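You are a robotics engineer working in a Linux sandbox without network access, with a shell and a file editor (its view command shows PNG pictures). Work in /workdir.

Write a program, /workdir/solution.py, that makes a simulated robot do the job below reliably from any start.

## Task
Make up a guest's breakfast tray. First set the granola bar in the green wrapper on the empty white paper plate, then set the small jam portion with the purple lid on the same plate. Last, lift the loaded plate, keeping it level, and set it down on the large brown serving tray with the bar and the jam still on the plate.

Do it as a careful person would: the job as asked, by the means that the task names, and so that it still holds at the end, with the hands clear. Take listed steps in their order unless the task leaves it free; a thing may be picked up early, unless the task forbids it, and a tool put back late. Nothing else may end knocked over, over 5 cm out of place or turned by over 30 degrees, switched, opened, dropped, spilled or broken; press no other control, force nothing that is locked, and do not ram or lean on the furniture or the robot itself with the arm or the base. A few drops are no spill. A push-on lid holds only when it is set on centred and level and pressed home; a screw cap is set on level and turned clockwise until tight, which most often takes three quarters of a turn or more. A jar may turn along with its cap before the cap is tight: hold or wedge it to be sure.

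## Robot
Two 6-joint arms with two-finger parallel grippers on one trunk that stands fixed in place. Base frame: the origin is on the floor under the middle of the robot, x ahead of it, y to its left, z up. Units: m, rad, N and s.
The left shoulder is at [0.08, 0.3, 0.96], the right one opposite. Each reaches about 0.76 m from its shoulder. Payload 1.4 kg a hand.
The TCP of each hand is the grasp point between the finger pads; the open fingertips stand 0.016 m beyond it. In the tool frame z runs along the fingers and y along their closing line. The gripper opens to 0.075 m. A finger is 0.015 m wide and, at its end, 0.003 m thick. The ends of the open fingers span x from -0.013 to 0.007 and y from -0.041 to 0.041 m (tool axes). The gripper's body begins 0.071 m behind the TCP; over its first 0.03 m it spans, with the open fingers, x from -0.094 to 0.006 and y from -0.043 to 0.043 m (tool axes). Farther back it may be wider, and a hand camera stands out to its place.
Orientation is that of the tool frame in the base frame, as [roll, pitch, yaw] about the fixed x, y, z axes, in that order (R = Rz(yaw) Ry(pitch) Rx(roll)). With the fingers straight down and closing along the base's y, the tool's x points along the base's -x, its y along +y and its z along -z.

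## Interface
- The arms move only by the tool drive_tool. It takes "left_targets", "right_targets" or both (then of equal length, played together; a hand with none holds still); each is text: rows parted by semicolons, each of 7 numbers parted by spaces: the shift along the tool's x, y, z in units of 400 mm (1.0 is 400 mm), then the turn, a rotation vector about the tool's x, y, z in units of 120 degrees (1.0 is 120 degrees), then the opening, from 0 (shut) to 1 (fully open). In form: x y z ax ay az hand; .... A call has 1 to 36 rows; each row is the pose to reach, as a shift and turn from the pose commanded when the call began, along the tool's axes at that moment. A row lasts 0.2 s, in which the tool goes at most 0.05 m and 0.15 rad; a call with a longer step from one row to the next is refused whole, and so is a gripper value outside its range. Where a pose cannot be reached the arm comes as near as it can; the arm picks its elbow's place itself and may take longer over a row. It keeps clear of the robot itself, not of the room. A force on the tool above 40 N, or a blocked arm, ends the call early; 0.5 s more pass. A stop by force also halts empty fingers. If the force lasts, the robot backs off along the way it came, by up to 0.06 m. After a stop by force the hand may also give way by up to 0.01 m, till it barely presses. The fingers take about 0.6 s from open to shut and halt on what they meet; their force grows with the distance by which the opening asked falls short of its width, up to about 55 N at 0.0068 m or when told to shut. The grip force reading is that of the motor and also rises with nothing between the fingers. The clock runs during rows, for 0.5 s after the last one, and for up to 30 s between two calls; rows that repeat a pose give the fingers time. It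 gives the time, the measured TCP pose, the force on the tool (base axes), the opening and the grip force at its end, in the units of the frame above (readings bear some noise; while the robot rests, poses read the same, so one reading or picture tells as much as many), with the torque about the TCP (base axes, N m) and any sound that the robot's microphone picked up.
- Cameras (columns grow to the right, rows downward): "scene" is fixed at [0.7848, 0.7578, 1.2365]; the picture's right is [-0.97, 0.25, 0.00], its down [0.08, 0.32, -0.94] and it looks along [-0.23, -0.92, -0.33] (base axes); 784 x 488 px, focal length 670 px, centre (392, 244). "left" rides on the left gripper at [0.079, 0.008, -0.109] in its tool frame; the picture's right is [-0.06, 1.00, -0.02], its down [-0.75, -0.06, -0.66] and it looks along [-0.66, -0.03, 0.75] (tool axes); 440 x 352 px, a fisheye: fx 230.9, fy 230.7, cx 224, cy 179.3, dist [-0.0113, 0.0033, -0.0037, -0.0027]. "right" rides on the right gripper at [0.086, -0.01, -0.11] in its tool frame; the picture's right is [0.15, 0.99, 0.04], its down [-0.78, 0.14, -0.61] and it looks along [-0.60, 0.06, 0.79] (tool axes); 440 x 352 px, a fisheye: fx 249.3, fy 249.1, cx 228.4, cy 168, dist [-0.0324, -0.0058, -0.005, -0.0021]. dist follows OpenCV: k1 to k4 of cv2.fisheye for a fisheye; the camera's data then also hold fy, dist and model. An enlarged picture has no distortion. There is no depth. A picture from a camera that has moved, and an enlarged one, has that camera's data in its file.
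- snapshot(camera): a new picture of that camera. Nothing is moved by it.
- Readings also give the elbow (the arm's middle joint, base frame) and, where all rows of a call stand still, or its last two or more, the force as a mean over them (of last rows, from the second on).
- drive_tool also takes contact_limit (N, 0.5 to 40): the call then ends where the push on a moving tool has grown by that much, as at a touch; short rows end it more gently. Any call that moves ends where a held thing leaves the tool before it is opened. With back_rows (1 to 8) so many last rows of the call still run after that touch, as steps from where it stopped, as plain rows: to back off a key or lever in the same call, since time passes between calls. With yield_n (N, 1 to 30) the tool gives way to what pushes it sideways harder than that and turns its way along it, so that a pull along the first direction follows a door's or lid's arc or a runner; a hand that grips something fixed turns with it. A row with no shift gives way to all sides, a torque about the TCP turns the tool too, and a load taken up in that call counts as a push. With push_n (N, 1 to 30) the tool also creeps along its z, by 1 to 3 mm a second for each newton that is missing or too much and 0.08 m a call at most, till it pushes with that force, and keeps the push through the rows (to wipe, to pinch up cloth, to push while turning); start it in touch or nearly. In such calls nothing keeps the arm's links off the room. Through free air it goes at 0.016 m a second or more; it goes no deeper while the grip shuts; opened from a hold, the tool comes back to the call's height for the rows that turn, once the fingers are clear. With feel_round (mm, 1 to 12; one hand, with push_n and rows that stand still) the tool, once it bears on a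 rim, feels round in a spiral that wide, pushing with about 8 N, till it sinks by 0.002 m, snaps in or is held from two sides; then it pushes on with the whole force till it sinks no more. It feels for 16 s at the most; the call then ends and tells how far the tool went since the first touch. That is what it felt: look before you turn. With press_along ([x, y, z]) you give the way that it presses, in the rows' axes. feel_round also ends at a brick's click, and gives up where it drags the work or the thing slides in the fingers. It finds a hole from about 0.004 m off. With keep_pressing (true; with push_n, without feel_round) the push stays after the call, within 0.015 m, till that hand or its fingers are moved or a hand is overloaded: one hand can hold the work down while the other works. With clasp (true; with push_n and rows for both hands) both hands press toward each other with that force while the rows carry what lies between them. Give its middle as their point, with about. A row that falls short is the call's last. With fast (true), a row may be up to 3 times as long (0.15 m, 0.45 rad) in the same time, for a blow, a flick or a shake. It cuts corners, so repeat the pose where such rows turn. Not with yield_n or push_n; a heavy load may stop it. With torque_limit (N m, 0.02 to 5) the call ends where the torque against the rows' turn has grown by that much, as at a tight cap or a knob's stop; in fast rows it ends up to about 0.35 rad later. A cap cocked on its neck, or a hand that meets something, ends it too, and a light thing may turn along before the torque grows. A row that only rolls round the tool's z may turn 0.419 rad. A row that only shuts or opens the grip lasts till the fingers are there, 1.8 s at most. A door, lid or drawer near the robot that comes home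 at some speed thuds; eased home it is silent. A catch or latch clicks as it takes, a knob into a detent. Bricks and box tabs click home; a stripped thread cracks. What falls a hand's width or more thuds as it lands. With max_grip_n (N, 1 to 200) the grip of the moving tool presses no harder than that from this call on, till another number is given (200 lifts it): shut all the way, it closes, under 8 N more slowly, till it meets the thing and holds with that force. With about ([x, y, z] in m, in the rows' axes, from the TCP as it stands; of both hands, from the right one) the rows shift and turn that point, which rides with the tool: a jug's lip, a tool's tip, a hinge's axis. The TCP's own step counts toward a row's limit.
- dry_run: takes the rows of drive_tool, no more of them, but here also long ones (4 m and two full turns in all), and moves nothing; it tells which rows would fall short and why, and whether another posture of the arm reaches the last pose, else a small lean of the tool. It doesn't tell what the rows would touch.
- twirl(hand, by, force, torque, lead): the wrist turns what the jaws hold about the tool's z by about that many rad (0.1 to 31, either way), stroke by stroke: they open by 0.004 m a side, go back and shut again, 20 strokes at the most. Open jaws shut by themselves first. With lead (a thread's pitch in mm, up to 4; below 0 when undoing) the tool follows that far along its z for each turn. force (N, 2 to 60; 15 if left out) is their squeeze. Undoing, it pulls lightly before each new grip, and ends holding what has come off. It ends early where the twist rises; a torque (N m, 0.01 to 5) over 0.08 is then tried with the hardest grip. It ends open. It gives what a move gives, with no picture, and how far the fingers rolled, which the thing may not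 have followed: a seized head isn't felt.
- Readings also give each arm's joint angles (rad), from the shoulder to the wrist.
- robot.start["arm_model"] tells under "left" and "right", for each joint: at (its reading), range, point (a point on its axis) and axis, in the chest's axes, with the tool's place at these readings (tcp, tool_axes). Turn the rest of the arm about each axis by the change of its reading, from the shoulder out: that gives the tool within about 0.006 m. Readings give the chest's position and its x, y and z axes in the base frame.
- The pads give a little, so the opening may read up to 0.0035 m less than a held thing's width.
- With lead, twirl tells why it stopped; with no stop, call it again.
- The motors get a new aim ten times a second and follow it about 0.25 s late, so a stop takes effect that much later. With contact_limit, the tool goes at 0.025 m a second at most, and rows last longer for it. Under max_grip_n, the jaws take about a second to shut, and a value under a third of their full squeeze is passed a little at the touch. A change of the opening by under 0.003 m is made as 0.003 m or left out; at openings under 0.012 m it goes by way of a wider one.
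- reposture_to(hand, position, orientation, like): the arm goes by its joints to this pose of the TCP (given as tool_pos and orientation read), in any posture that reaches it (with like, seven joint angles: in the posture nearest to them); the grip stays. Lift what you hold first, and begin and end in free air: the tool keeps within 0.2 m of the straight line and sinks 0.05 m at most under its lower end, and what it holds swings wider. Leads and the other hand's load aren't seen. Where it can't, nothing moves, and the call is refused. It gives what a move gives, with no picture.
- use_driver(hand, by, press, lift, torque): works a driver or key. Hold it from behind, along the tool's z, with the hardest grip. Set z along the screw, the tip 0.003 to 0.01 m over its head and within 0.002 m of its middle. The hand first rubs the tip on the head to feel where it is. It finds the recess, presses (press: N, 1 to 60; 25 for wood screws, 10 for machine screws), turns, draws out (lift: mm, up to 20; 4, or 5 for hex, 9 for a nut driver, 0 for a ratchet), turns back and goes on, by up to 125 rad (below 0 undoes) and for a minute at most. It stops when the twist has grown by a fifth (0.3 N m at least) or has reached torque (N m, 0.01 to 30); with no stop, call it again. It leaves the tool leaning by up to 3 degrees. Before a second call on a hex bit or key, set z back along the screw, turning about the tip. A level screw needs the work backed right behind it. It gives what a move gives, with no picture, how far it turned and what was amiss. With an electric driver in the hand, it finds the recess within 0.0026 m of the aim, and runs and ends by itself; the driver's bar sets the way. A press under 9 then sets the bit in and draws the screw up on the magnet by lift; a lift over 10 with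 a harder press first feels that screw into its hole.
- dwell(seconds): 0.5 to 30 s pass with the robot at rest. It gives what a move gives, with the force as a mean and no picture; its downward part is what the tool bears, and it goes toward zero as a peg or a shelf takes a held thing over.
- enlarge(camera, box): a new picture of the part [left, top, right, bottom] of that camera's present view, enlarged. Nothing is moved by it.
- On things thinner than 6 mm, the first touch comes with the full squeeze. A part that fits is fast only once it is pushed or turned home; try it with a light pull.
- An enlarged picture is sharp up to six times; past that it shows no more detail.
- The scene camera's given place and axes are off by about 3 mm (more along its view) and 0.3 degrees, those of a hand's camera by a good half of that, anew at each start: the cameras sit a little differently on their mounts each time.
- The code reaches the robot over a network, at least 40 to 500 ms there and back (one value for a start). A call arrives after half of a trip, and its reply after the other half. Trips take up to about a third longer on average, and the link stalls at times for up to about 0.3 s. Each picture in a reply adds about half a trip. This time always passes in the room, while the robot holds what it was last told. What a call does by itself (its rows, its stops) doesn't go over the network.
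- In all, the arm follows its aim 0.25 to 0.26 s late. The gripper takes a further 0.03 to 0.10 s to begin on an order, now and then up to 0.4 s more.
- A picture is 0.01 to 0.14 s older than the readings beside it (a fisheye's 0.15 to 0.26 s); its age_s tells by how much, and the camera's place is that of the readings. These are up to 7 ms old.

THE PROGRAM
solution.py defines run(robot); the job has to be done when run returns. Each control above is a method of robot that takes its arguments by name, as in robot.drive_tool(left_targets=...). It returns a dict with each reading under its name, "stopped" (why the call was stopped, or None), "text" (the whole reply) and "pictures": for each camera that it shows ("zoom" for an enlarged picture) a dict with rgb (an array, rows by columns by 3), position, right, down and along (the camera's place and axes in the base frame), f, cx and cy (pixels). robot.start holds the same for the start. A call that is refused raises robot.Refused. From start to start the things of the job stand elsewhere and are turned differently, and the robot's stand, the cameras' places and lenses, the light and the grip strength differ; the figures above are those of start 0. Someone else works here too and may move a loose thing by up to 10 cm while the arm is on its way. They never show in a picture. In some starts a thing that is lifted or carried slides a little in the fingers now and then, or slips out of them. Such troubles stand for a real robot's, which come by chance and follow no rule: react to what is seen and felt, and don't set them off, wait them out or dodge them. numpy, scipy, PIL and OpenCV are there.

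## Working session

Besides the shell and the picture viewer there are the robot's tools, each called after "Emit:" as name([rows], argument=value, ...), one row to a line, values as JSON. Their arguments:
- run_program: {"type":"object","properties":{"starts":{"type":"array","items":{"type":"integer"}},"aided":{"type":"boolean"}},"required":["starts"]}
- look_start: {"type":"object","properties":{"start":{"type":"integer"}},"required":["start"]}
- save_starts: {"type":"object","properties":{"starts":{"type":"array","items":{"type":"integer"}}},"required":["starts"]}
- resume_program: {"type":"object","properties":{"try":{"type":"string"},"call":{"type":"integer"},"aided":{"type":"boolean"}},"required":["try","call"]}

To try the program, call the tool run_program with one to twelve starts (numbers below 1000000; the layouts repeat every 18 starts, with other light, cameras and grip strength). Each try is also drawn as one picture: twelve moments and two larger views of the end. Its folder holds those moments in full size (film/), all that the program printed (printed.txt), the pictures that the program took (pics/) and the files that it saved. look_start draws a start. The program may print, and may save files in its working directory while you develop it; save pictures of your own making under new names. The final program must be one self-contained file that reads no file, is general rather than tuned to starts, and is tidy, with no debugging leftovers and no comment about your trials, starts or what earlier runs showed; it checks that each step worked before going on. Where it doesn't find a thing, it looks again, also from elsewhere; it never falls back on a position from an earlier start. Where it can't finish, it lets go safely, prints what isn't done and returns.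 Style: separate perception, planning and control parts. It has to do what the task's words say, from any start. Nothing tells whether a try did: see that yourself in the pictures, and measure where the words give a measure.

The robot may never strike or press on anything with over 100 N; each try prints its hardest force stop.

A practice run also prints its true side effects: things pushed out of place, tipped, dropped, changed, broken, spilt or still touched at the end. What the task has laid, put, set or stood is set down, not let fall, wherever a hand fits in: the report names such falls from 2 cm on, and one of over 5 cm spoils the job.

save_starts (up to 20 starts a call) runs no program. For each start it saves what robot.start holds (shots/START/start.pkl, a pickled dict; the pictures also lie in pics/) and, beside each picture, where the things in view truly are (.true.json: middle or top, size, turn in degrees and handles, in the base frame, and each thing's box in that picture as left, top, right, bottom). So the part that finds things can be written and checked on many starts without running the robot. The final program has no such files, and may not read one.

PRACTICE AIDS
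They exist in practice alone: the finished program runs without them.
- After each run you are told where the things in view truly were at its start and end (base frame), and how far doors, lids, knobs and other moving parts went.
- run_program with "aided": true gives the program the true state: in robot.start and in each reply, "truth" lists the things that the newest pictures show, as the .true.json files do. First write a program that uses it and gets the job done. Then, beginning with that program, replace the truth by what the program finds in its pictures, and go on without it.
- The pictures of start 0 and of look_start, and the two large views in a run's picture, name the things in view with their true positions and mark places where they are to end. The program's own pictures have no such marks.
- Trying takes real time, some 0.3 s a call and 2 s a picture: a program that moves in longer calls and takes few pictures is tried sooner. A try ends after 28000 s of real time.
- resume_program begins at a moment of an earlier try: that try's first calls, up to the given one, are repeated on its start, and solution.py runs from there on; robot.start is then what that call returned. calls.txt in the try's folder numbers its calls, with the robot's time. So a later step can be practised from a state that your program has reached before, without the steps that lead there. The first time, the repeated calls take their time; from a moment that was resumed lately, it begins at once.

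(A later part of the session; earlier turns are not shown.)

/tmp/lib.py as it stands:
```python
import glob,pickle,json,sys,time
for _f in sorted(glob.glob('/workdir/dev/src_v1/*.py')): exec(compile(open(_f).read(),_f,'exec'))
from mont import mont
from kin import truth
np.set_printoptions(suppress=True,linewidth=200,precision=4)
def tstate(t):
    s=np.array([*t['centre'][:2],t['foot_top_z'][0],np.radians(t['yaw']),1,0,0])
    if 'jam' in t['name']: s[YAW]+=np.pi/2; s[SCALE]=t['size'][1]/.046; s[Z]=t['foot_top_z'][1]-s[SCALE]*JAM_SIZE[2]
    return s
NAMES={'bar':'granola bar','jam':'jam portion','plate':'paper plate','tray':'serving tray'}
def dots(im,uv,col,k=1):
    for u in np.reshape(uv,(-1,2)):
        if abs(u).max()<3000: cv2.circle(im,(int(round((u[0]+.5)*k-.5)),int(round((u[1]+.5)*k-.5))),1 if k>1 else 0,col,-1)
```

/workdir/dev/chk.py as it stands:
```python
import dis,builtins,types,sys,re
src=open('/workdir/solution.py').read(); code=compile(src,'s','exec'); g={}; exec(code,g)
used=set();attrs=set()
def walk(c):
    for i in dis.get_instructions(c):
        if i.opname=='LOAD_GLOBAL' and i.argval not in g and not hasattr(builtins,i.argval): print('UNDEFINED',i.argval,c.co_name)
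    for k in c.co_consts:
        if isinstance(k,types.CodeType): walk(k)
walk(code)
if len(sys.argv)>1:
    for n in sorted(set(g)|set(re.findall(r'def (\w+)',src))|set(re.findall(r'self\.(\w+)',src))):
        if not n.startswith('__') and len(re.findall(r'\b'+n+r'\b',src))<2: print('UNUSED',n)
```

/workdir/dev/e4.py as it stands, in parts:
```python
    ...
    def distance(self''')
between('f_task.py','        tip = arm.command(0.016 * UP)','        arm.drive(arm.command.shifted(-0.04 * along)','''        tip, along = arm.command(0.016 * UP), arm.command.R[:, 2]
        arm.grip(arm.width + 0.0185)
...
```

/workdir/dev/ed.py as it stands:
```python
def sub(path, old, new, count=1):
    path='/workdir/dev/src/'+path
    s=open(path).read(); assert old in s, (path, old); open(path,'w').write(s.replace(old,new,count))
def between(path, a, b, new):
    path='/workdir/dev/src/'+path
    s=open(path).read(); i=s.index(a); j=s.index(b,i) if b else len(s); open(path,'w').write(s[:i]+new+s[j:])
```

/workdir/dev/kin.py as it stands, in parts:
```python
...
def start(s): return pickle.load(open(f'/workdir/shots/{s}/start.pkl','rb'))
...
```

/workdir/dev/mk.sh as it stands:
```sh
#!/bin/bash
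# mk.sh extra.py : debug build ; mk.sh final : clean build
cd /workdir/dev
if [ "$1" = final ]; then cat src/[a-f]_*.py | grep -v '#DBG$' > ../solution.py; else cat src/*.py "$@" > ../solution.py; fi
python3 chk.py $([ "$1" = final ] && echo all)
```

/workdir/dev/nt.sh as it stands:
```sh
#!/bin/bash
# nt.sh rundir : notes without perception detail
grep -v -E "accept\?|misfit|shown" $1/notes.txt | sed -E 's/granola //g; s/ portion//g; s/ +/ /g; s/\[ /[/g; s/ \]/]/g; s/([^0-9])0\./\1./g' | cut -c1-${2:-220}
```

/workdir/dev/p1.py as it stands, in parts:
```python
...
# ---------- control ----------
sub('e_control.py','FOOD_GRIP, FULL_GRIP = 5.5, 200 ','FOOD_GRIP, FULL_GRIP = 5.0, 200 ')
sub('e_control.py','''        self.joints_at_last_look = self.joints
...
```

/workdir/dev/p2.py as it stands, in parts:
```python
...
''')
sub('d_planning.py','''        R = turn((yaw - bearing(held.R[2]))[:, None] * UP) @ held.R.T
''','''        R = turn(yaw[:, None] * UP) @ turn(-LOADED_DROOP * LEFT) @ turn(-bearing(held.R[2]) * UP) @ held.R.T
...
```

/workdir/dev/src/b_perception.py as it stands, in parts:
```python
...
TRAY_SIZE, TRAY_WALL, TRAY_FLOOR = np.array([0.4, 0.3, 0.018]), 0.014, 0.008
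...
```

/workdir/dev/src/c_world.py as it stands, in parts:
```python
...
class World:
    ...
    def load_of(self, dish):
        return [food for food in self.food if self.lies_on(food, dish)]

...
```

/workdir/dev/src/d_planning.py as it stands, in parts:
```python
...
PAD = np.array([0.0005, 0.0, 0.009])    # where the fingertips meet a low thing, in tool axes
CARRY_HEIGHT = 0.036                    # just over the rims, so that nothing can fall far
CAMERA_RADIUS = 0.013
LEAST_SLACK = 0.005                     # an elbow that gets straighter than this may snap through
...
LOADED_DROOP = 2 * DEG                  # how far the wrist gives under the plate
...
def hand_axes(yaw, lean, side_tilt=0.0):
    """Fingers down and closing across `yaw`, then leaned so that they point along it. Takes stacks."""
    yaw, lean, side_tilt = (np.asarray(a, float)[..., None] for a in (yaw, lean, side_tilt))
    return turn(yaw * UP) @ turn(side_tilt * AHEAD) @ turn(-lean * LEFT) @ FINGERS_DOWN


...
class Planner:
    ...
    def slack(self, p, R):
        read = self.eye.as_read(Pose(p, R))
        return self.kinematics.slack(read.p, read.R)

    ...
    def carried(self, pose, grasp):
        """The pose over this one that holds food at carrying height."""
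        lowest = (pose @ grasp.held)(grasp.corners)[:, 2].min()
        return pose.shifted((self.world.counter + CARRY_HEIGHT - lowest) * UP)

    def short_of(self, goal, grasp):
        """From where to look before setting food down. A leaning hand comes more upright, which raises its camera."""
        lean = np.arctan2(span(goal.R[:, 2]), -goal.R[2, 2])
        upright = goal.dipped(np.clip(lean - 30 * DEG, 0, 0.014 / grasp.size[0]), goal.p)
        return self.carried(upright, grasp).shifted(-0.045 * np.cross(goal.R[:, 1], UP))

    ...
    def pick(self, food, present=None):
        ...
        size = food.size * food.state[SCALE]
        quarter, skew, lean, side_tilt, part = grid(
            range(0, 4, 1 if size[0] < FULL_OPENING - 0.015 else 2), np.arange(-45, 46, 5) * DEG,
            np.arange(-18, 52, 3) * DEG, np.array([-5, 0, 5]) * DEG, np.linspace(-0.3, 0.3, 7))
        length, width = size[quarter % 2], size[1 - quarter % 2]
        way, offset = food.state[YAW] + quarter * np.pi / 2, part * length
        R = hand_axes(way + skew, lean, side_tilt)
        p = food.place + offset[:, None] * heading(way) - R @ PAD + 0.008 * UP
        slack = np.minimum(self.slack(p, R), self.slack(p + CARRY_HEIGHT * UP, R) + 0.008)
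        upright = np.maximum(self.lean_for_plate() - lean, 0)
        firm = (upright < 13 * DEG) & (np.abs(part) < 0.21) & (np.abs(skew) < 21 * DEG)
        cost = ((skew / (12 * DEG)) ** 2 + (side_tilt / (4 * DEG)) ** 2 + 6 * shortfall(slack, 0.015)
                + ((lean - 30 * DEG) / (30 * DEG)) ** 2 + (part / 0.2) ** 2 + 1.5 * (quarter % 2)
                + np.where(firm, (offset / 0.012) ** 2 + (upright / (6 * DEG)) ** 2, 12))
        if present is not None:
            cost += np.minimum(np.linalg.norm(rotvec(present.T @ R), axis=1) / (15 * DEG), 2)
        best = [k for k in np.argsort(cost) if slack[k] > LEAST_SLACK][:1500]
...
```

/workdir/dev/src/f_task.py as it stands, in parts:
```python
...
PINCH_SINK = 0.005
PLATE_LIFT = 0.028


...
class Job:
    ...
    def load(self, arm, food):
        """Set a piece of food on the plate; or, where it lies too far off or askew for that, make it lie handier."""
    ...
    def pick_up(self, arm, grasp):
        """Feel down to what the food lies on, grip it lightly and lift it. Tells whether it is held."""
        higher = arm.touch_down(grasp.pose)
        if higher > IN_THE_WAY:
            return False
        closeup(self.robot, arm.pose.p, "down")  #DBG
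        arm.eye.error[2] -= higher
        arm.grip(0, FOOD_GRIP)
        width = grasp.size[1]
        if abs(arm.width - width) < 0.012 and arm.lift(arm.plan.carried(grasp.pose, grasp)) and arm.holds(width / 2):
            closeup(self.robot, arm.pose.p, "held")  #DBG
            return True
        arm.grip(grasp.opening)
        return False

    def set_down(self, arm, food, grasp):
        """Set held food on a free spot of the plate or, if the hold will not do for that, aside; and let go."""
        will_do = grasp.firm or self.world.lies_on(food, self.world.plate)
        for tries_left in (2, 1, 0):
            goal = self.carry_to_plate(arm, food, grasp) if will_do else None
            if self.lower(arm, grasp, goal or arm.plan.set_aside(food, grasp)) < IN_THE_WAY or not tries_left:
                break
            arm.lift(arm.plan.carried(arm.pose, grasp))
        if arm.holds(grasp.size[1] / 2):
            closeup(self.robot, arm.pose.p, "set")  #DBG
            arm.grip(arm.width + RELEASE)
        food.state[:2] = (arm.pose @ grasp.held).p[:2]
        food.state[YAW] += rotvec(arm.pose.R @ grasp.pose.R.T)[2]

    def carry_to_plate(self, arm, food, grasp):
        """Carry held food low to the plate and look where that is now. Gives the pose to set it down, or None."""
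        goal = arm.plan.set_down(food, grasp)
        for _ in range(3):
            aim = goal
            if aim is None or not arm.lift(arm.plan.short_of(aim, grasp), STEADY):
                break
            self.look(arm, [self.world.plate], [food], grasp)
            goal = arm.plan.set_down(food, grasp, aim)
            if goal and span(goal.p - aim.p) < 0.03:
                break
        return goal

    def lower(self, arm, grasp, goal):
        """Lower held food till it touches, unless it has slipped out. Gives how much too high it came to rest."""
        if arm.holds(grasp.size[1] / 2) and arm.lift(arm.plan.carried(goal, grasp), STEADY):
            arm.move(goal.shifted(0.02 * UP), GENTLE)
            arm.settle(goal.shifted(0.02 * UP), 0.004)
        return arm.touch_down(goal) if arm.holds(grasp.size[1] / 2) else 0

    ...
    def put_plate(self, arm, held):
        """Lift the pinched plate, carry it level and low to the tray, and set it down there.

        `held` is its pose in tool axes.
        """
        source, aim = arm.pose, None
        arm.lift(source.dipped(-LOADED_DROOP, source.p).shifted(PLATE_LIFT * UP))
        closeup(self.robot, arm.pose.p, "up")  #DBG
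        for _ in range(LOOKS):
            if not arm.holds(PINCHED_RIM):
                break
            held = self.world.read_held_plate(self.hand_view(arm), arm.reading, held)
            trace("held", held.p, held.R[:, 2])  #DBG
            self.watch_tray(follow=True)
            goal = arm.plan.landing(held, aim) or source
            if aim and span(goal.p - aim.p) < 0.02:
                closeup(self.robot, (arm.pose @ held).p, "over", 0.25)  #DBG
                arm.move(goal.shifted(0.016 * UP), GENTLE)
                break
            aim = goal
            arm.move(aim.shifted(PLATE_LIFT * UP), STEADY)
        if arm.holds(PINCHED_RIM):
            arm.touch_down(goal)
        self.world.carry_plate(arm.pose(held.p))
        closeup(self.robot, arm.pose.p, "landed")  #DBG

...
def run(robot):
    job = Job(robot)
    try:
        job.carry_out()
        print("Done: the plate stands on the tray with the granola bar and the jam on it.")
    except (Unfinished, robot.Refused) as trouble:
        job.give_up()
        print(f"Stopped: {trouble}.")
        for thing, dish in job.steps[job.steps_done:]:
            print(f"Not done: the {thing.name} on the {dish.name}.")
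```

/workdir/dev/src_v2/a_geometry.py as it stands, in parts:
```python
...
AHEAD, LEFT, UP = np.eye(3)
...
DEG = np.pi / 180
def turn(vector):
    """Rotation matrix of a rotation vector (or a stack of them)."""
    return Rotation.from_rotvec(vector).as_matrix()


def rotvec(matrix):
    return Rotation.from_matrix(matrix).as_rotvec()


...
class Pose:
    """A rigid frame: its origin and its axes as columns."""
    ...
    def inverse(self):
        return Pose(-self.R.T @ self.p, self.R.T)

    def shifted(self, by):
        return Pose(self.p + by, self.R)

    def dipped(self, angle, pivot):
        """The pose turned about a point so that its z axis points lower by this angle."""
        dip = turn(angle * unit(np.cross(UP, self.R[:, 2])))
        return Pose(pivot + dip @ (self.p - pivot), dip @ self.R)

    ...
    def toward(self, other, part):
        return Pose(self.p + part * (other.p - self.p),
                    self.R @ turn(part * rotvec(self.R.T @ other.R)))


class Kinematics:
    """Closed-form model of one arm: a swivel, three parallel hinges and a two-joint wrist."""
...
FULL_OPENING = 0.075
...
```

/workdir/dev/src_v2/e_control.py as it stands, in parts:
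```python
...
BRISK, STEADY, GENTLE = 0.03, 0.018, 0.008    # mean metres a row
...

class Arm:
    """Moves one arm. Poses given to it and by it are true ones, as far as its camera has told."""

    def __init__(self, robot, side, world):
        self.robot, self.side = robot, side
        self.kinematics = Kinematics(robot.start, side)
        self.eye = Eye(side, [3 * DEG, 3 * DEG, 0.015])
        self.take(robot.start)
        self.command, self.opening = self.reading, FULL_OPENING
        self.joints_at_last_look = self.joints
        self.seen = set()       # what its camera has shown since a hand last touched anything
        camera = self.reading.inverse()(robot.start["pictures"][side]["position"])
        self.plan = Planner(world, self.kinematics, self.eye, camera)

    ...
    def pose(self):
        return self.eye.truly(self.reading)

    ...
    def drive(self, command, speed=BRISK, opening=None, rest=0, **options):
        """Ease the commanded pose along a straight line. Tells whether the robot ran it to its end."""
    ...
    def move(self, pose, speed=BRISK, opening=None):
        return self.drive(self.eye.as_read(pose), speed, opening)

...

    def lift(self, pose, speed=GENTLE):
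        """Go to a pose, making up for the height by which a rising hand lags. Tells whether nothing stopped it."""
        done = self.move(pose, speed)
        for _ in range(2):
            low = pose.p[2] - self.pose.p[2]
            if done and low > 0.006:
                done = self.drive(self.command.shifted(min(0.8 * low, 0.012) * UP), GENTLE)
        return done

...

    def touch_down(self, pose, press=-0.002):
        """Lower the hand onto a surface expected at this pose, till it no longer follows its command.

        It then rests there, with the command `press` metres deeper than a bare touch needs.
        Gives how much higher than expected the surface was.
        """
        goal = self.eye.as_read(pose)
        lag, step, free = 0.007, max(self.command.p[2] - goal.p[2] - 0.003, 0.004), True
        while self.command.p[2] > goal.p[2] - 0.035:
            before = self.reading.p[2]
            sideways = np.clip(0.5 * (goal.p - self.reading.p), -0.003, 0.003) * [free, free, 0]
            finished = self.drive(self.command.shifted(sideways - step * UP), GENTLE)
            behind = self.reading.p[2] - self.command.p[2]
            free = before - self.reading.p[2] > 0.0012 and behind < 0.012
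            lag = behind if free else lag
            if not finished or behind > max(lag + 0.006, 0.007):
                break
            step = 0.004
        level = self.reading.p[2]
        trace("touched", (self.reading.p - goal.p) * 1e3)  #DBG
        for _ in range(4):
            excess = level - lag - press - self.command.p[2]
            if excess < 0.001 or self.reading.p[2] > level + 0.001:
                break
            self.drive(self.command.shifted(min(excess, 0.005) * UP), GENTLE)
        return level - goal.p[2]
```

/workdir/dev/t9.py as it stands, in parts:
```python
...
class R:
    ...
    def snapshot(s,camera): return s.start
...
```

View /workdir/dev/m1.png

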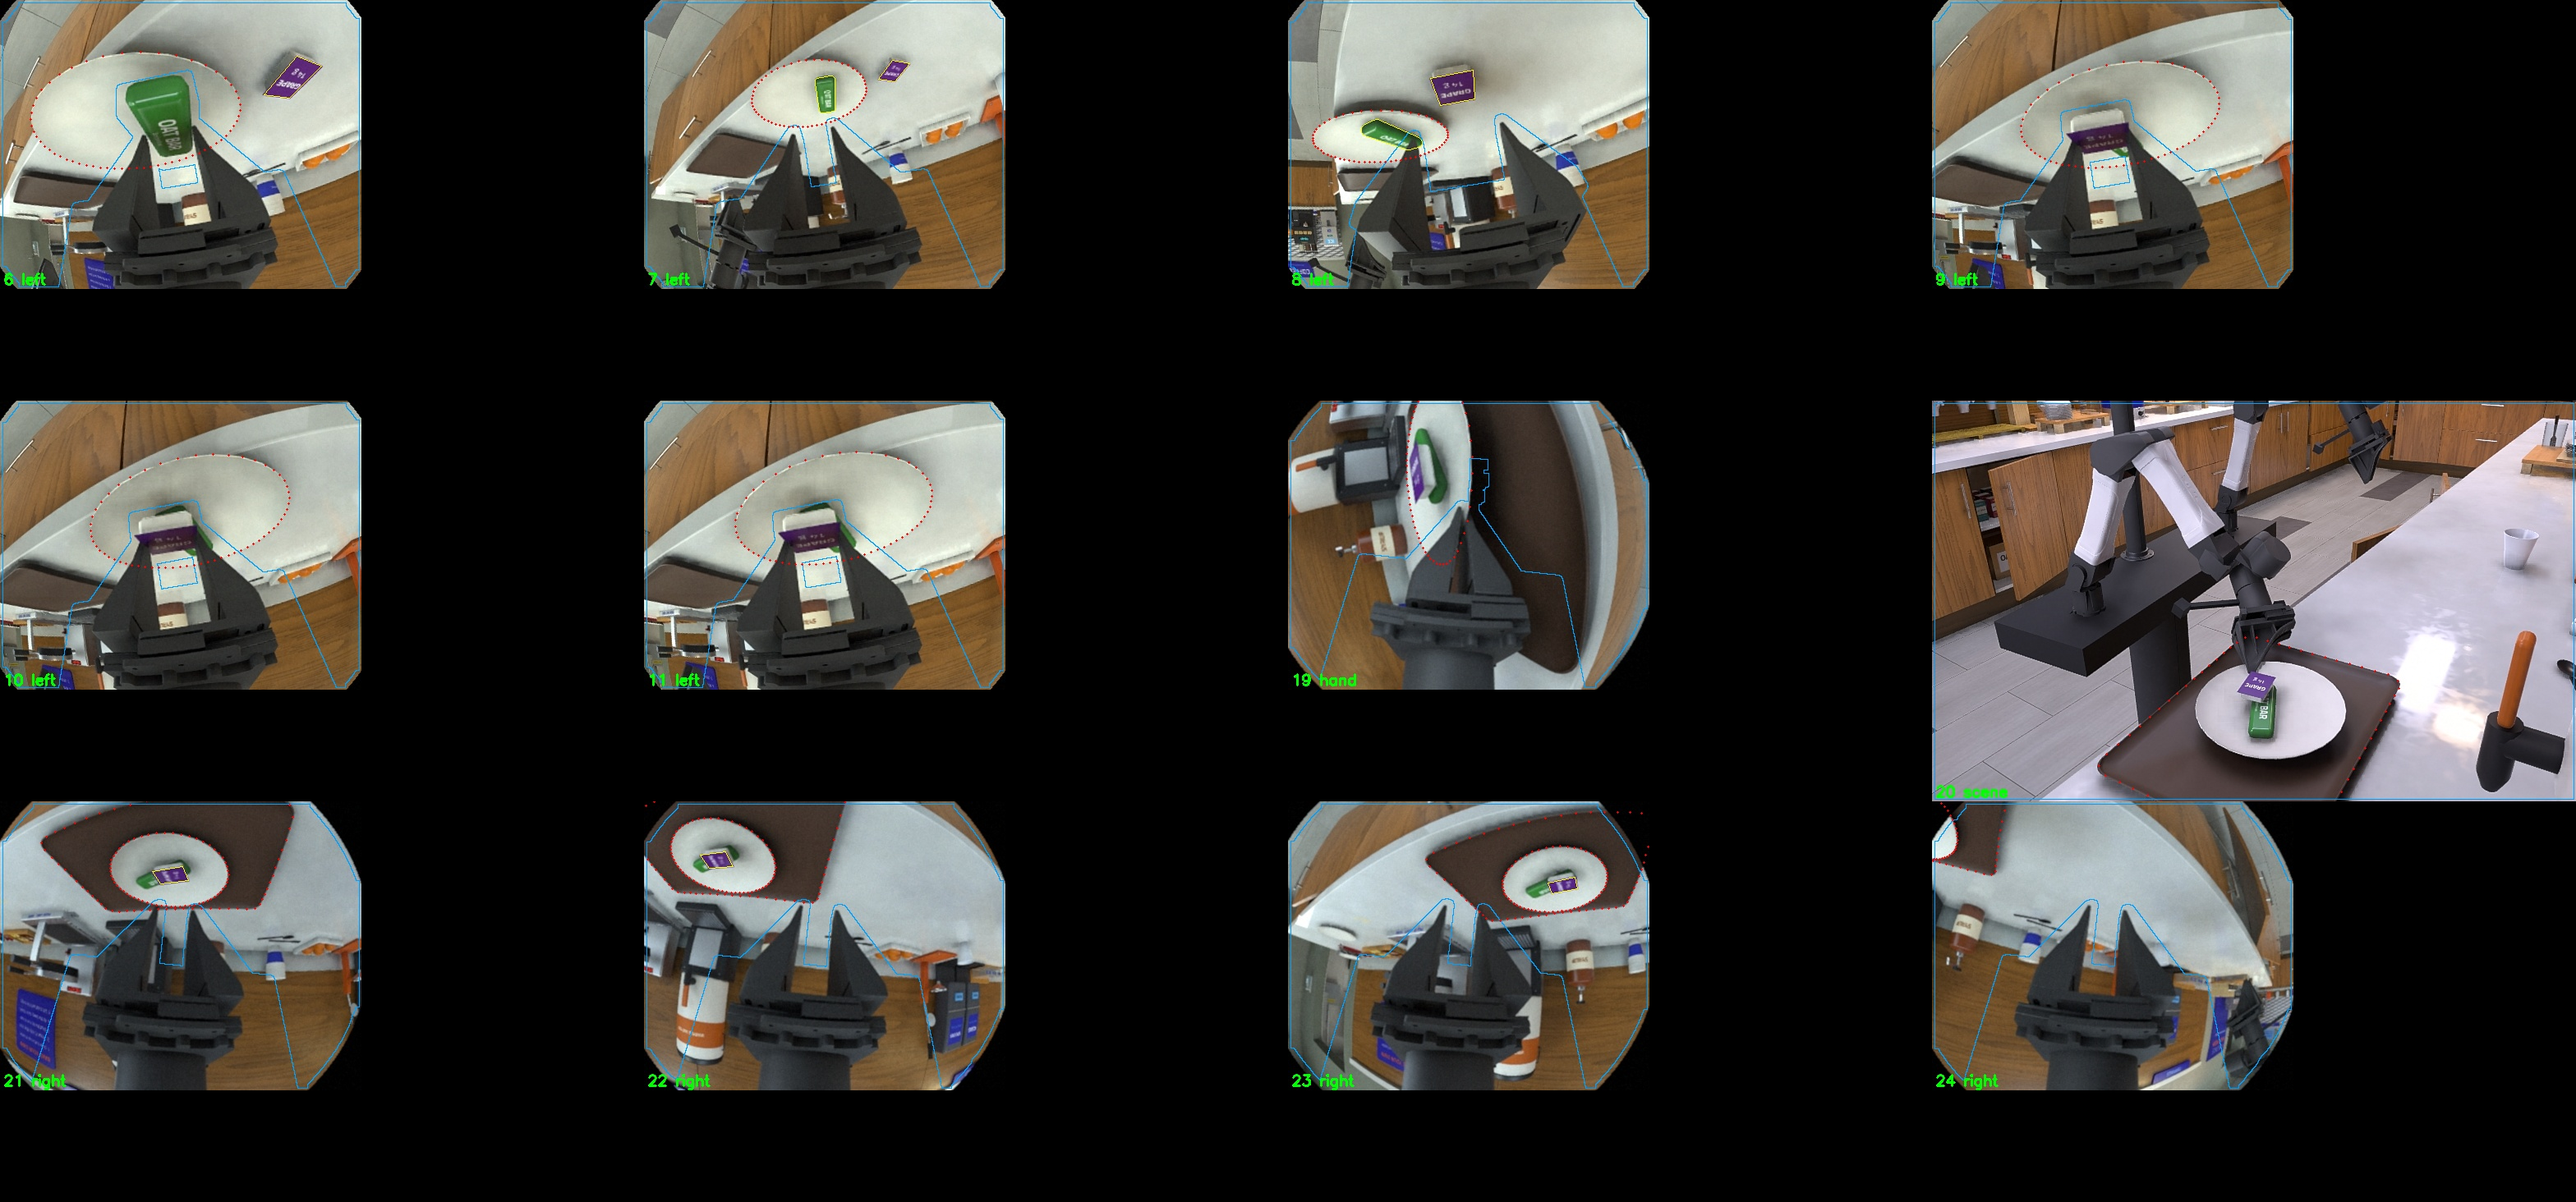

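```bash
cd /workdir/dev; grep -n -A4 "enlarge" ../runs/041_start120/calls.txt | sed -n 25,32p | cut -c1-150; cat > x7.py <<'EOF'

def run(robot):
    for t in robot.snapshot(camera='scene')['truth']:
        if t['name'] in ('granola bar','jam portion','paper plate'): print(t['name'],t['centre'],t['yaw'],t['foot_top_z'])
EOF
./mk.sh x7.py; python3 -c "import sys; sys.path.insert(0,'..'); import solution"; ./nt.sh ../runs/041_start120 130 | sed -n '/04down/,/05held/p'
```

```text
87:87 132.1 s enlarge
88-88 134.6 s drive_tool
89-89 136.2 s drive_tool
90-90 138.5 s drive_tool
91-91 138.8 s snapshot
--
102:102 165.5 s enlarge
103-103 167.2 s drive_tool
TRUTH 04down | bar [.56, -.05, .886] y-39 t0 | plat [.54, -.074, .881] y-19 t0 | port [.598, .079, .879] y-147 t0 | tray [.578, -.
l t 92.8 true [.5969 .0837 .9] lag [2. .8 3.7] F [-4.6 1.2 -.1] elb .777 .78 w .0344 7.6
l t 94.7 true [.595 .0859 .9351] lag [-.6 . 3.7] F [-2.5 .9 -.9] elb .586 .58 w .0344 7.8
TRUTH 05held | bar [.56, -.05, .886] y-39 t0 | plat [.54, -.074, .881] y-19 t0 | port [.598, .081, .914] y-147 t0 | tray [.578, -.
```

```bash
cd /workdir/dev; sed -n 55,66p ../runs/041_start120/calls.txt | cut -c1-150
```

```text
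55 87.5 s drive_tool
56 88.5 s drive_tool
57 88.9 s enlarge
58 92.8 s drive_tool
59 94.7 s drive_tool
60 95.0 s enlarge
61 98.7 s drive_tool
62 99.0 s snapshot
63 101.6 s drive_tool
64 102.9 s drive_tool
65 104.4 s drive_tool
66 105.4 s drive_tool
```

```bash
cd /workdir/dev; cat > x7.py <<'EOF'

def run(robot):
    def show(r):
        T={t['name']:t for t in robot.snapshot(camera='scene')['truth']}
        print(r.get('left_tool_pos'),*[(n[:3],T[n]['centre'],T[n]['yaw'],T[n]['foot_top_z']) for n in ('granola bar','jam portion') if n in T])
    r=robot.dwell(seconds=.5);show(r)
    R=Rotation.from_euler('xyz',r['left_orientation']).as_matrix()
    now=Pose(np.zeros(3),R);goal=Pose(np.array([-.1265,-.1507,.003]),turn(-59*DEG*UP)@R).dipped(6*DEG,np.array([-.1265,-.1507,.003]))
    last=now
    for u in np.linspace(0,1,8)[1:]:
        nxt=now.toward(goal,u)
        rows=[last.inverse()@last.toward(nxt,v) for v in (.25,.75,1)];last=nxt
        r=robot.drive_tool(left_targets='; '.join(' '.join(f'{x:.6f}' for x in [*s.p/.4,*rotvec(s.R)/(120*DEG),0]) for s in rows));show(r)
EOF
./mk.sh x7.py; python3 -c "import sys; sys.path.insert(0,'..'); import solution"
```

```text
(no output)
```

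Emit:
resume_program(try="041_start120", call=60, aided=true)

```text
start 120: the program ran to its end; ended at 110 s after 16 calls; force stops 0; side effects: top jam is still touched; picture: runs/042_start120/film.png
truly, at the start (base frame, m): granola bar middle [0.62, 0.213, 0.88], turned 31.0 degrees; paper plate middle [0.54, -0.074, 0.881], turned -19.0 degrees; jam portion middle [0.598, 0.079, 0.879], turned -147.0 degrees; serving tray middle [0.578, -0.497, 0.881], turned -92.0 degrees; upper cutlery drawer middle [0.601, -0.593, 0.662], slid to 0.0 (shut 0.0, open 0.42); crockery cupboard door middle [0.523, 0.146, 0.488], turned to 0.0 degrees (shut 0.0, open 100.0)
truly, at the end (base frame, m): granola bar middle [0.56, -0.05, 0.886], turned -39.0 degrees; paper plate middle [0.54, -0.074, 0.881], turned -19.0 degrees; jam portion middle [0.533, 0.012, 0.902], turned -175.0 degrees; serving tray middle [0.578, -0.497, 0.881], turned -92.0 degrees; crockery cupboard door middle [0.523, 0.146, 0.488], turned to 0.0 degrees (shut 0.0, open 100.0)
truly, parts that move: upper cutlery drawer slides from 0 (shut) to 420 (open) mm: 0 at the start, 0 to 0 on the way, 0 at the end; crockery cupboard door turns from 0 (shut) to 100 (open) degrees: 0 at the start, 0 to 0 on the way, 0 at the end
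[0.595, 0.086, 0.9289] ('gra', [0.56, -0.05, 0.886], -39.0, [0.878, 0.894]) ('jam', [0.598, 0.081, 0.914], -147.0, [0.907, 0.921])
[0.5791, 0.0669, 0.9277] ('gra', [0.56, -0.05, 0.886], -39.0, [0.878, 0.894]) ('jam', [0.583, 0.063, 0.912], -155.0, [0.905, 0.92])
[0.5598, 0.0458, 0.9309] ('gra', [0.56, -0.05, 0.886], -39.0, [0.878, 0.894]) ('jam', [0.563, 0.041, 0.915], -163.0, [0.908, 0.923])
[0.5415, 0.0256, 0.93] ('gra', [0.56, -0.05, 0.886], -39.0, [0.878, 0.894]) ('jam', [0.543, 0.021, 0.911], -172.0, [0.903, 0.92])
[0.5393, 0.0265, 0.92] ('gra', [0.56, -0.05, 0.886], -39.0, [0.878, 0.894]) ('jam', [0.542, 0.022, 0.904], -172.0, [0.896, 0.912])
[0.5367, 0.0188, 0.9315] ('gra', [0.56, -0.05, 0.886], -39.0, [0.878, 0.894]) ('jam', [0.54, 0.013, 0.916], -174.0, [0.908, 0.925])
[0.534, 0.0194, 0.9261] ('gra', [0.56, -0.05, 0.886], -39.0, [0.878, 0.894]) ('jam', [0.537, 0.014, 0.911], -175.0, [0.902, 0.919])
[0.531, 0.0172, 0.9186] ('gra', [0.56, -0.05, 0.886], -39.0, [0.878, 0.894]) ('jam', [0.533, 0.012, 0.902], -175.0, [0.894, 0.91])
```

```bash
cd /workdir/dev; sed -i 's/turn(-59\*DEG\*UP)/turn(33*DEG*UP)/' x7.py; ./mk.sh x7.py; python3 -c "import sys; sys.path.insert(0,'..'); import solution"
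```

```text
(no output)
```

Emit:
resume_program(try="041_start120", call=60, aided=true)

```text
start 120: the program ran to its end; ended at 111 s after 16 calls; force stops 0; side effects: top jam is still touched; picture: runs/043_start120/film.png
truly, at the start (base frame, m): granola bar middle [0.62, 0.213, 0.88], turned 31.0 degrees; paper plate middle [0.54, -0.074, 0.881], turned -19.0 degrees; jam portion middle [0.598, 0.079, 0.879], turned -147.0 degrees; serving tray middle [0.578, -0.497, 0.881], turned -92.0 degrees; upper cutlery drawer middle [0.601, -0.593, 0.662], slid to 0.0 (shut 0.0, open 0.42); crockery cupboard door middle [0.523, 0.146, 0.488], turned to 0.0 degrees (shut 0.0, open 100.0)
truly, at the end (base frame, m): granola bar middle [0.553, -0.062, 0.886], turned -27.0 degrees; paper plate middle [0.54, -0.074, 0.881], turned -19.0 degrees; jam portion middle [0.474, -0.065, 0.913], turned -115.0 degrees; serving tray middle [0.578, -0.497, 0.881], turned -92.0 degrees
truly, parts that move: upper cutlery drawer slides from 0 (shut) to 420 (open) mm: 0 at the start, 0 to 0 on the way, 0 at the end; crockery cupboard door turns from 0 (shut) to 100 (open) degrees: 0 at the start, 0 to 0 on the way, 0 at the end
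[0.595, 0.086, 0.9289] ('gra', [0.56, -0.05, 0.886], -39.0, [0.878, 0.894]) ('jam', [0.598, 0.081, 0.914], -147.0, [0.907, 0.921])
[0.5768, 0.0658, 0.9173] ('gra', [0.56, -0.05, 0.886], -39.0, [0.878, 0.894]) ('jam', [0.58, 0.062, 0.901], -143.0, [0.893, 0.909])
[0.5583, 0.0444, 0.9173] ('gra', [0.56, -0.05, 0.886], -39.0, [0.878, 0.894]) ('jam', [0.562, 0.042, 0.901], -138.0, [0.892, 0.909])
[0.54, 0.024, 0.9171] ('gra', [0.56, -0.05, 0.886], -39.0, [0.878, 0.894]) ('jam', [0.544, 0.021, 0.901], -133.0, [0.892, 0.909])
[0.5226, 0.0028, 0.9189] ('gra', [0.556, -0.055, 0.886], -34.0, [0.878, 0.894]) ('jam', [0.527, 0.001, 0.902], -129.0, [0.893, 0.911])
[0.5061, -0.0191, 0.9192] ('gra', [0.554, -0.061, 0.886], -28.0, [0.878, 0.894]) ('jam', [0.51, -0.021, 0.903], -124.0, [0.894, 0.911])
[0.487, -0.0414, 0.9284] ('gra', [0.553, -0.062, 0.886], -27.0, [0.878, 0.894]) ('jam', [0.491, -0.043, 0.912], -119.0, [0.903, 0.921])
[0.4694, -0.0631, 0.9329] ('gra', [0.553, -0.062, 0.886], -27.0, [0.878, 0.894]) ('jam', [0.474, -0.065, 0.913], -115.0, [0.904, 0.922])
```

```bash
cd /workdir/dev; cat > e5.py <<'EOF'
from ed import *
between('e_control.py','    def lift(','    def touch_down','''    def carry(self, pose, speed=STEADY):
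        """Take a load to a pose, aiming high by as much as the hand may sink. Tells whether nothing stopped it."""
        for _ in range(3):
            done = self.move(pose.shifted(self.sag * UP), speed)
            low = pose.p[2] - self.pose.p[2]
            if not done or low < 0.002:
                break
            self.sag, speed = min(self.sag + low, MOST_SAG), GENTLE
        return done

    def grip(self, opening, force=None):
        """Move the fingers and wait for them."""
        self.drive(self.command, opening=opening, rest=1, **({"max_grip_n": force} if force else {}))
        self.sag = LEAST_SAG

''')
sub('e_control.py','''        self.command, self.opening = self.reading, FULL_OPENING
''','''        self.command, self.opening, self.sag = self.reading, FULL_OPENING, LEAST_SAG
''')
sub('e_control.py','''

class Arm:''','''LEAST_SAG, MOST_SAG = 0.012, 0.03             # how far under its command the joints' friction may leave a hand


class Arm:''')
sub('d_planning.py','''CARRY_HEIGHT = 0.036                    # just over the rims, so that nothing can fall far
''','''CARRY_HEIGHT = 0.033                    # just over the rims and the food, so that nothing can fall far
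HEADROOM = 0.048                        # how high over a grip the hand has to reach for that
''')
sub('d_planning.py','self.slack(p + CARRY_HEIGHT * UP, R) + 0.008','self.slack(p + HEADROOM * UP, R) + 0.011')
sub('d_planning.py','self.slack(p + CARRY_HEIGHT * UP, R)','self.slack(p + HEADROOM * UP, R)',5)
sub('f_task.py','PLATE_LIFT = 0.028\n','')
sub('f_task.py','arm.lift(arm.plan.carried(grasp.pose, grasp))','arm.carry(arm.plan.carried(grasp.pose, grasp), GENTLE)')
sub('f_task.py','''            arm.lift(arm.plan.carried(arm.pose, grasp))
''','''            for hidden in self.world.load_of(self.world.plate):
                hidden.state[:2] = (arm.pose @ grasp.held).p[:2]
            arm.carry(arm.plan.carried(arm.pose, grasp), GENTLE)
''')
sub('f_task.py','''        """Set held food on a free spot of the plate or, if the hold will not do for that, aside; and let go."""
''','''        """Set held food on the plate or, if the hold will not do for that, aside; and let go.

        Where it touches too high, the other piece is taken to lie under it, and another spot is tried.
        """
''')
sub('f_task.py','arm.lift(arm.plan.short_of(aim, grasp), STEADY)','arm.carry(arm.plan.short_of(aim, grasp))')
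sub('f_task.py','arm.lift(arm.plan.carried(goal, grasp), STEADY)','arm.carry(arm.plan.carried(goal, grasp))')
sub('f_task.py','arm.lift(source.dipped(-LOADED_DROOP, source.p).shifted(PLATE_LIFT * UP))','arm.carry(source.dipped(-LOADED_DROOP, source.p).shifted(CARRY_HEIGHT * UP), GENTLE)')
sub('f_task.py','arm.move(aim.shifted(PLATE_LIFT * UP), STEADY)','arm.carry(aim.shifted((CARRY_HEIGHT - TRAY_FLOOR) * UP))')
EOF
python3 e5.py; grep -n "lift" src/*.py | cut -c1-170; python3 - <<'EOF'
from lib import *
import pickle
st=pickle.load(open('../shots/0/start.pkl','rb'))
K=Kinematics(st,'left')
for r,lean in ((.6,36),(.65,45),(.68,51)):
    R=hand_axes(0,lean*DEG);p=np.array([K.base[0]+r,K.base[1],.88])
    print([round(float(K.slack(p+h*UP,R)),4) for h in (0,.036,.048)])
EOF
```

```text
src/c_world.py:262:        lift, tilt = (0.003, 3 * DEG) if on_dish else (0.001, 0)
src/c_world.py:264:                np.array([0.1, 0.1, lift, 1, food.scale_doubt, tilt, tilt]))
src/c_world.py:277:        turns, lift, tilt = dish is self.tray, 0, 0
src/c_world.py:281:                last[Z], lift, tilt = self.counter + TRAY_FLOOR, 0.002, DEG
src/c_world.py:283:                last[Z], lift, tilt = self.counter + TRAY_FLOOR, 0.008, 5 * DEG
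src/c_world.py:284:            yield last, np.array([0.015, 0.015, lift, 0.05 * turns, dish.scale_doubt, tilt, tilt]), 3000
src/c_world.py:286:                yield last, np.array([0.07, 0.07, lift, 0.3 * turns, dish.scale_doubt, tilt, tilt]), 25000
src/f_task.py:186:        """Feel down to what the food lies on, grip it lightly and lift it. Tells whether it is held."""
[0.0216, 0.0103, 0.006]
[0.0104, 0.0006, -0.0032]
[0.0044, -0.0042, -0.0076]
```

```bash
cd /workdir/dev; python3 - <<'EOF'
from ed import *
sub('d_planning.py','R) + 0.011)','R) + 0.012)')
sub('f_task.py','print(f"Not done: the','print(f"Not done, or not seen to be: the')
EOF
./mk.sh && python3 -c "import sys; sys.path.insert(0,'..'); import solution"
```

```text
(no output)
```

Emit:
run_program(starts=[120,40,43,41,126,127,128,129,130,131,132,133], aided=true)

```text
start 120: the program ran to its end; ended at 193 s after 110 calls; force stops 0; side effects: none; picture: runs/044_start120/film.png
truly, at the start (base frame, m): granola bar middle [0.62, 0.213, 0.88], turned 31.0 degrees; paper plate middle [0.54, -0.074, 0.881], turned -19.0 degrees; jam portion middle [0.598, 0.079, 0.879], turned -147.0 degrees; serving tray middle [0.578, -0.497, 0.881], turned -92.0 degrees; upper cutlery drawer middle [0.601, -0.593, 0.662], slid to 0.0 (shut 0.0, open 0.42); crockery cupboard door middle [0.523, 0.146, 0.488], turned to 0.0 degrees (shut 0.0, open 100.0)
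truly, at the end (base frame, m): granola bar middle [0.616, -0.49, 0.894], turned -92.0 degrees; paper plate middle [0.588, -0.492, 0.889], turned -80.0 degrees; jam portion middle [0.557, -0.488, 0.892], turned -165.0 degrees; serving tray middle [0.578, -0.497, 0.881], turned -92.0 degrees; plastic cup middle [0.859, 0.333, 0.915], turned 71.0 degrees; upper cutlery drawer middle [0.601, -0.593, 0.662], slid to 0.0 (shut 0.0, open 0.42)
truly, parts that move: upper cutlery drawer slides from 0 (shut) to 420 (open) mm: 0 at the start, 0 to 0 on the way, 0 at the end; crockery cupboard door turns from 0 (shut) to 100 (open) degrees: 0 at the start, 0 to 0 on the way, 0 at the end
Done: the plate stands on the tray with the granola bar and the jam on it.

start 40: the program ran to its end; ended at 177 s after 116 calls; force stops 0; side effects: none; picture: runs/044_start40/film.png
truly, at the start (base frame, m): granola bar middle [0.668, 0.303, 0.878], turned -13.0 degrees; paper plate middle [0.589, 0.036, 0.878], turned -13.0 degrees; jam portion middle [0.661, 0.185, 0.877], turned -47.0 degrees; serving tray middle [0.734, -0.331, 0.879], turned 79.0 degrees; upper cutlery drawer middle [0.713, -0.497, 0.66], slid to 0.0 (shut 0.0, open 0.42); crockery cupboard door middle [0.558, 0.23, 0.486], turned to 0.0 degrees (shut 0.0, open 100.0); plastic cup middle [0.834, 0.386, 0.913], turned 88.0 degrees
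truly, at the end (base frame, m): granola bar middle [0.718, -0.333, 0.891], turned -40.0 degrees; paper plate middle [0.736, -0.321, 0.886], turned -31.0 degrees; jam portion middle [0.749, -0.295, 0.89], turned -86.0 degrees; serving tray middle [0.734, -0.331, 0.879], turned 79.0 degrees; plastic cup middle [0.834, 0.386, 0.913], turned 88.0 degrees
truly, parts that move: upper cutlery drawer slides from 0 (shut) to 420 (open) mm: 0 at the start, 0 to 0 on the way, 0 at the end; crockery cupboard door turns from 0 (shut) to 100 (open) degrees: 0 at the start, 0 to 0 on the way, 0 at the end
Done: the plate stands on the tray with the granola bar and the jam on it.

start 43: the program ran to its end; ended at 192 s after 138 calls; force stops 0; side effects: none; picture: runs/044_start43/film.png
truly, at the start (base frame, m): granola bar middle [0.59, 0.297, 0.867], turned 114.0 degrees; paper plate middle [0.625, 0.01, 0.868], turned 100.0 degrees; jam portion middle [0.633, 0.18, 0.866], turned -114.0 degrees; serving tray middle [0.73, -0.358, 0.868], turned 90.0 degrees; upper cutlery drawer middle [0.72, -0.507, 0.649], slid to 0.0 (shut 0.0, open 0.42)
truly, at the end (base frame, m): granola bar middle [0.71, -0.358, 0.881], turned 94.0 degrees; paper plate middle [0.736, -0.36, 0.876], turned 45.0 degrees; jam portion middle [0.775, -0.342, 0.88], turned 166.0 degrees; serving tray middle [0.729, -0.358, 0.868], turned 90.0 degrees; plastic cup middle [0.819, 0.412, 0.904], turned 28.0 degrees
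truly, parts that move: upper cutlery drawer slides from 0 (shut) to 420 (open) mm: 0 at the start, 0 to 0 on the way, 0 at the end; crockery cupboard door turns from 0 (shut) to 100 (open) degrees: 14.7 at the start, 14.7 to 14.7 on the way, 14.7 at the end
Done: the plate stands on the tray with the granola bar and the jam on it.

start 41: the program ran to its end; ended at 210 s after 153 calls; force stops 0; side effects: none; picture: runs/044_start41/film.png
truly, at the start (base frame, m): granola bar middle [0.661, 0.325, 0.866], turned 39.0 degrees; paper plate middle [0.596, -0.014, 0.866], turned -13.0 degrees; jam portion middle [0.75, 0.144, 0.865], turned 117.0 degrees; serving tray middle [0.635, -0.419, 0.867], turned 12.0 degrees
truly, at the end (base frame, m): granola bar middle [0.606, -0.435, 0.879], turned -49.0 degrees; paper plate middle [0.624, -0.425, 0.874], turned -37.0 degrees; jam portion middle [0.65, -0.404, 0.879], turned 21.0 degrees; serving tray middle [0.636, -0.42, 0.867], turned 12.0 degrees; plastic cup middle [0.882, 0.336, 0.902], turned 52.0 degrees
truly, parts that move: crockery cupboard door turns from 0 (shut) to 100 (open) degrees: 16.6 at the start, 16.6 to 16.6 on the way, 16.6 at the end; upper cutlery drawer slides from 0 (shut) to 420 (open) mm: 0 at the start, 0 to 0 on the way, 0 at the end
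Done: the plate stands on the tray with the granola bar and the jam on it.

start 126: the program ran to its end; ended at 162 s after 112 calls; force stops 0; side effects: none; picture: runs/044_start126/film.png
truly, at the start (base frame, m): granola bar middle [0.638, 0.21, 0.872], turned -77.0 degrees; paper plate middle [0.537, 0.028, 0.873], turned -17.0 degrees; jam portion middle [0.503, 0.225, 0.871], turned -74.0 degrees; serving tray middle [0.705, -0.324, 0.873], turned -102.0 degrees; plastic cup middle [0.748, 0.445, 0.911], turned 29.0 degrees; upper cutlery drawer middle [0.679, -0.481, 0.654], slid to 0.0 (shut 0.0, open 0.42); crockery cupboard door middle [0.487, 0.238, 0.48], turned to 0.0 degrees (shut 0.0, open 100.0)
truly, at the end (base frame, m): granola bar middle [0.69, -0.34, 0.886], turned -55.0 degrees; paper plate middle [0.704, -0.317, 0.881], turned -39.0 degrees; jam portion middle [0.733, -0.307, 0.884], turned -166.0 degrees; serving tray middle [0.705, -0.324, 0.873], turned -102.0 degrees; plastic cup middle [0.748, 0.445, 0.911], turned 29.0 degrees
truly, parts that move: upper cutlery drawer slides from 0 (shut) to 420 (open) mm: 0 at the start, 0 to 0 on the way, 0 at the end; crockery cupboard door turns from 0 (shut) to 100 (open) degrees: 0 at the start, 0 to 0 on the way, 0 at the end
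Done: the plate stands on the tray with the granola bar and the jam on it.

start 127: the program ran to its end; ended at 189 s after 134 calls; force stops 0; side effects: none; picture: runs/044_start127/film.png
truly, at the start (base frame, m): granola bar middle [0.531, 0.408, 0.871], turned -58.0 degrees; paper plate middle [0.603, 0.091, 0.872], turned 1.0 degrees; jam portion middle [0.61, 0.313, 0.87], turned 151.0 degrees; serving tray middle [0.745, -0.249, 0.872], turned -97.0 degrees
truly, at the end (base frame, m): granola bar middle [0.754, -0.223, 0.885], turned -39.0 degrees; paper plate middle [0.741, -0.244, 0.88], turned -10.0 degrees; jam portion middle [0.716, -0.27, 0.884], turned 66.0 degrees; serving tray middle [0.745, -0.249, 0.872], turned -97.0 degrees
truly, parts that move: crockery cupboard door turns from 0 (shut) to 100 (open) degrees: 0 at the start, 0 to 0 on the way, 0 at the end; upper cutlery drawer slides from 0 (shut) to 420 (open) mm: 0 at the start, 0 to 0 on the way, 0 at the end
Done: the plate stands on the tray with the granola bar and the jam on it.

start 128: the program ran to its end; ended at 194 s after 133 calls; force stops 0; side effects: none; picture: runs/044_start128/film.png
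truly, at the start (base frame, m): granola bar middle [0.642, 0.194, 0.868], turned 125.0 degrees; paper plate middle [0.635, -0.051, 0.869], turned 11.0 degrees; jam portion middle [0.672, 0.099, 0.867], turned -32.0 degrees; serving tray middle [0.739, -0.441, 0.869], turned -92.0 degrees
truly, at the end (base frame, m): granola bar middle [0.735, -0.401, 0.888], turned 70.0 degrees; paper plate middle [0.734, -0.449, 0.877], turned -45.0 degrees; jam portion middle [0.778, -0.432, 0.881], turned -122.0 degrees; serving tray middle [0.738, -0.44, 0.869], turned -92.0 degrees
truly, parts that move: crockery cupboard door turns from 0 (shut) to 100 (open) degrees: 0 at the start, 0 to 0 on the way, 0 at the end; upper cutlery drawer slides from 0 (shut) to 420 (open) mm: 0 at the start, 0 to 0 on the way, 0 at the end
Done: the plate stands on the tray with the granola bar and the jam on it.

start 129: the program ran to its end; ended at 223 s after 138 calls; force stops 0; side effects: none; picture: runs/044_start129/film.png
truly, at the start (base frame, m): granola bar middle [0.631, 0.41, 0.877], turned 173.0 degrees; paper plate middle [0.595, 0.055, 0.878], turned 12.0 degrees; jam portion middle [0.621, 0.313, 0.877], turned -135.0 degrees; serving tray middle [0.638, -0.36, 0.878], turned 94.0 degrees; upper cutlery drawer middle [0.72, -0.456, 0.659], slid to 0.0 (shut 0.0, open 0.42)
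truly, at the end (base frame, m): granola bar middle [0.623, -0.379, 0.891], turned 95.0 degrees; paper plate middle [0.651, -0.376, 0.886], turned -52.0 degrees; jam portion middle [0.681, -0.372, 0.89], turned 175.0 degrees; serving tray middle [0.639, -0.36, 0.878], turned 94.0 degrees
truly, parts that move: upper cutlery drawer slides from 0 (shut) to 420 (open) mm: 0 at the start, 0 to 0 on the way, 0 at the end; crockery cupboard door turns from 0 (shut) to 100 (open) degrees: 16.4 at the start, 16.4 to 16.4 on the way, 16.4 at the end
Done: the plate stands on the tray with the granola bar and the jam on it.

start 130: the program ran to its end; ended at 196 s after 120 calls; force stops 0; side effects: none; picture: runs/044_start130/film.png
truly, at the start (base frame, m): granola bar middle [0.668, 0.303, 0.878], turned -13.0 degrees; paper plate middle [0.589, 0.036, 0.878], turned -13.0 degrees; jam portion middle [0.661, 0.185, 0.877], turned -47.0 degrees; serving tray middle [0.734, -0.331, 0.879], turned 79.0 degrees; upper cutlery drawer middle [0.713, -0.497, 0.66], slid to 0.0 (shut 0.0, open 0.42); crockery cupboard door middle [0.558, 0.23, 0.486], turned to 0.0 degrees (shut 0.0, open 100.0); plastic cup middle [0.834, 0.386, 0.913], turned 88.0 degrees
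truly, at the end (base frame, m): granola bar middle [0.715, -0.334, 0.891], turned -45.0 degrees; paper plate middle [0.733, -0.318, 0.886], turned -31.0 degrees; jam portion middle [0.74, -0.276, 0.89], turned -94.0 degrees; serving tray middle [0.735, -0.332, 0.879], turned 79.0 degrees; plastic cup middle [0.834, 0.386, 0.913], turned 88.0 degrees
truly, parts that move: upper cutlery drawer slides from 0 (shut) to 420 (open) mm: 0 at the start, 0 to 0 on the way, 0 at the end; crockery cupboard door turns from 0 (shut) to 100 (open) degrees: 0 at the start, 0 to 0 on the way, 0 at the end
Done: the plate stands on the tray with the granola bar and the jam on it.

start 131: the program ran to its end; ended at 230 s after 132 calls; force stops 0; side effects: none; picture: runs/044_start131/film.png
truly, at the start (base frame, m): granola bar middle [0.661, 0.325, 0.866], turned 39.0 degrees; paper plate middle [0.596, -0.014, 0.866], turned -13.0 degrees; jam portion middle [0.75, 0.144, 0.865], turned 117.0 degrees; serving tray middle [0.635, -0.419, 0.867], turned 12.0 degrees; crockery cupboard door middle [0.5, 0.184, 0.474], turned to 16.6 degrees (shut 0.0, open 100.0)
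truly, at the end (base frame, m): granola bar middle [0.607, -0.442, 0.879], turned -51.0 degrees; paper plate middle [0.622, -0.423, 0.874], turned -37.0 degrees; jam portion middle [0.649, -0.405, 0.879], turned 20.0 degrees; serving tray middle [0.636, -0.42, 0.867], turned 12.0 degrees; plastic cup middle [0.882, 0.336, 0.902], turned 52.0 degrees
truly, parts that move: crockery cupboard door turns from 0 (shut) to 100 (open) degrees: 16.6 at the start, 16.6 to 16.6 on the way, 16.6 at the end; upper cutlery drawer slides from 0 (shut) to 420 (open) mm: 0 at the start, 0 to 0 on the way, 0 at the end
Done: the plate stands on the tray with the granola bar and the jam on it.

start 132: the program ran to its end; ended at 177 s after 112 calls; force stops 0; side effects: none; picture: runs/044_start132/film.png
truly, at the start (base frame, m): granola bar middle [0.543, 0.289, 0.869], turned 173.0 degrees; paper plate middle [0.553, 0.086, 0.87], turned -5.0 degrees; jam portion middle [0.664, 0.33, 0.868], turned -116.0 degrees; serving tray middle [0.68, -0.353, 0.87], turned 14.0 degrees; upper cutlery drawer middle [0.713, -0.412, 0.651], slid to 0.0 (shut 0.0, open 0.42)
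truly, at the end (base frame, m): granola bar middle [0.717, -0.331, 0.883], turned 132.0 degrees; paper plate middle [0.69, -0.35, 0.878], turned -28.0 degrees; jam portion middle [0.683, -0.37, 0.882], turned -122.0 degrees; serving tray middle [0.68, -0.353, 0.87], turned 14.0 degrees
truly, parts that move: upper cutlery drawer slides from 0 (shut) to 420 (open) mm: 0 at the start, 0 to 0 on the way, 0 at the end; crockery cupboard door turns from 0 (shut) to 100 (open) degrees: 0 at the start, 0 to 0 on the way, 0 at the end
Done: the plate stands on the tray with the granola bar and the jam on it.

start 133: the program ran to its end; ended at 156 s after 112 calls; force stops 0; side effects: none; picture: runs/044_start133/film.png
truly, at the start (base frame, m): granola bar middle [0.59, 0.297, 0.867], turned 114.0 degrees; paper plate middle [0.625, 0.01, 0.868], turned 100.0 degrees; jam portion middle [0.633, 0.18, 0.866], turned -114.0 degrees; serving tray middle [0.73, -0.358, 0.868], turned 90.0 degrees; upper cutlery drawer middle [0.72, -0.507, 0.649], slid to 0.0 (shut 0.0, open 0.42)
truly, at the end (base frame, m): granola bar middle [0.708, -0.349, 0.881], turned 95.0 degrees; paper plate middle [0.734, -0.357, 0.876], turned 46.0 degrees; jam portion middle [0.768, -0.331, 0.88], turned 169.0 degrees; serving tray middle [0.729, -0.358, 0.868], turned 90.0 degrees; plastic cup middle [0.819, 0.412, 0.904], turned 28.0 degrees
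truly, parts that move: upper cutlery drawer slides from 0 (shut) to 420 (open) mm: 0 at the start, 0 to 0 on the way, 0 at the end; crockery cupboard door turns from 0 (shut) to 100 (open) degrees: 14.7 at the start, 14.7 to 14.7 on the way, 14.7 at the end
Done: the plate stands on the tray with the granola bar and the jam on it.
```

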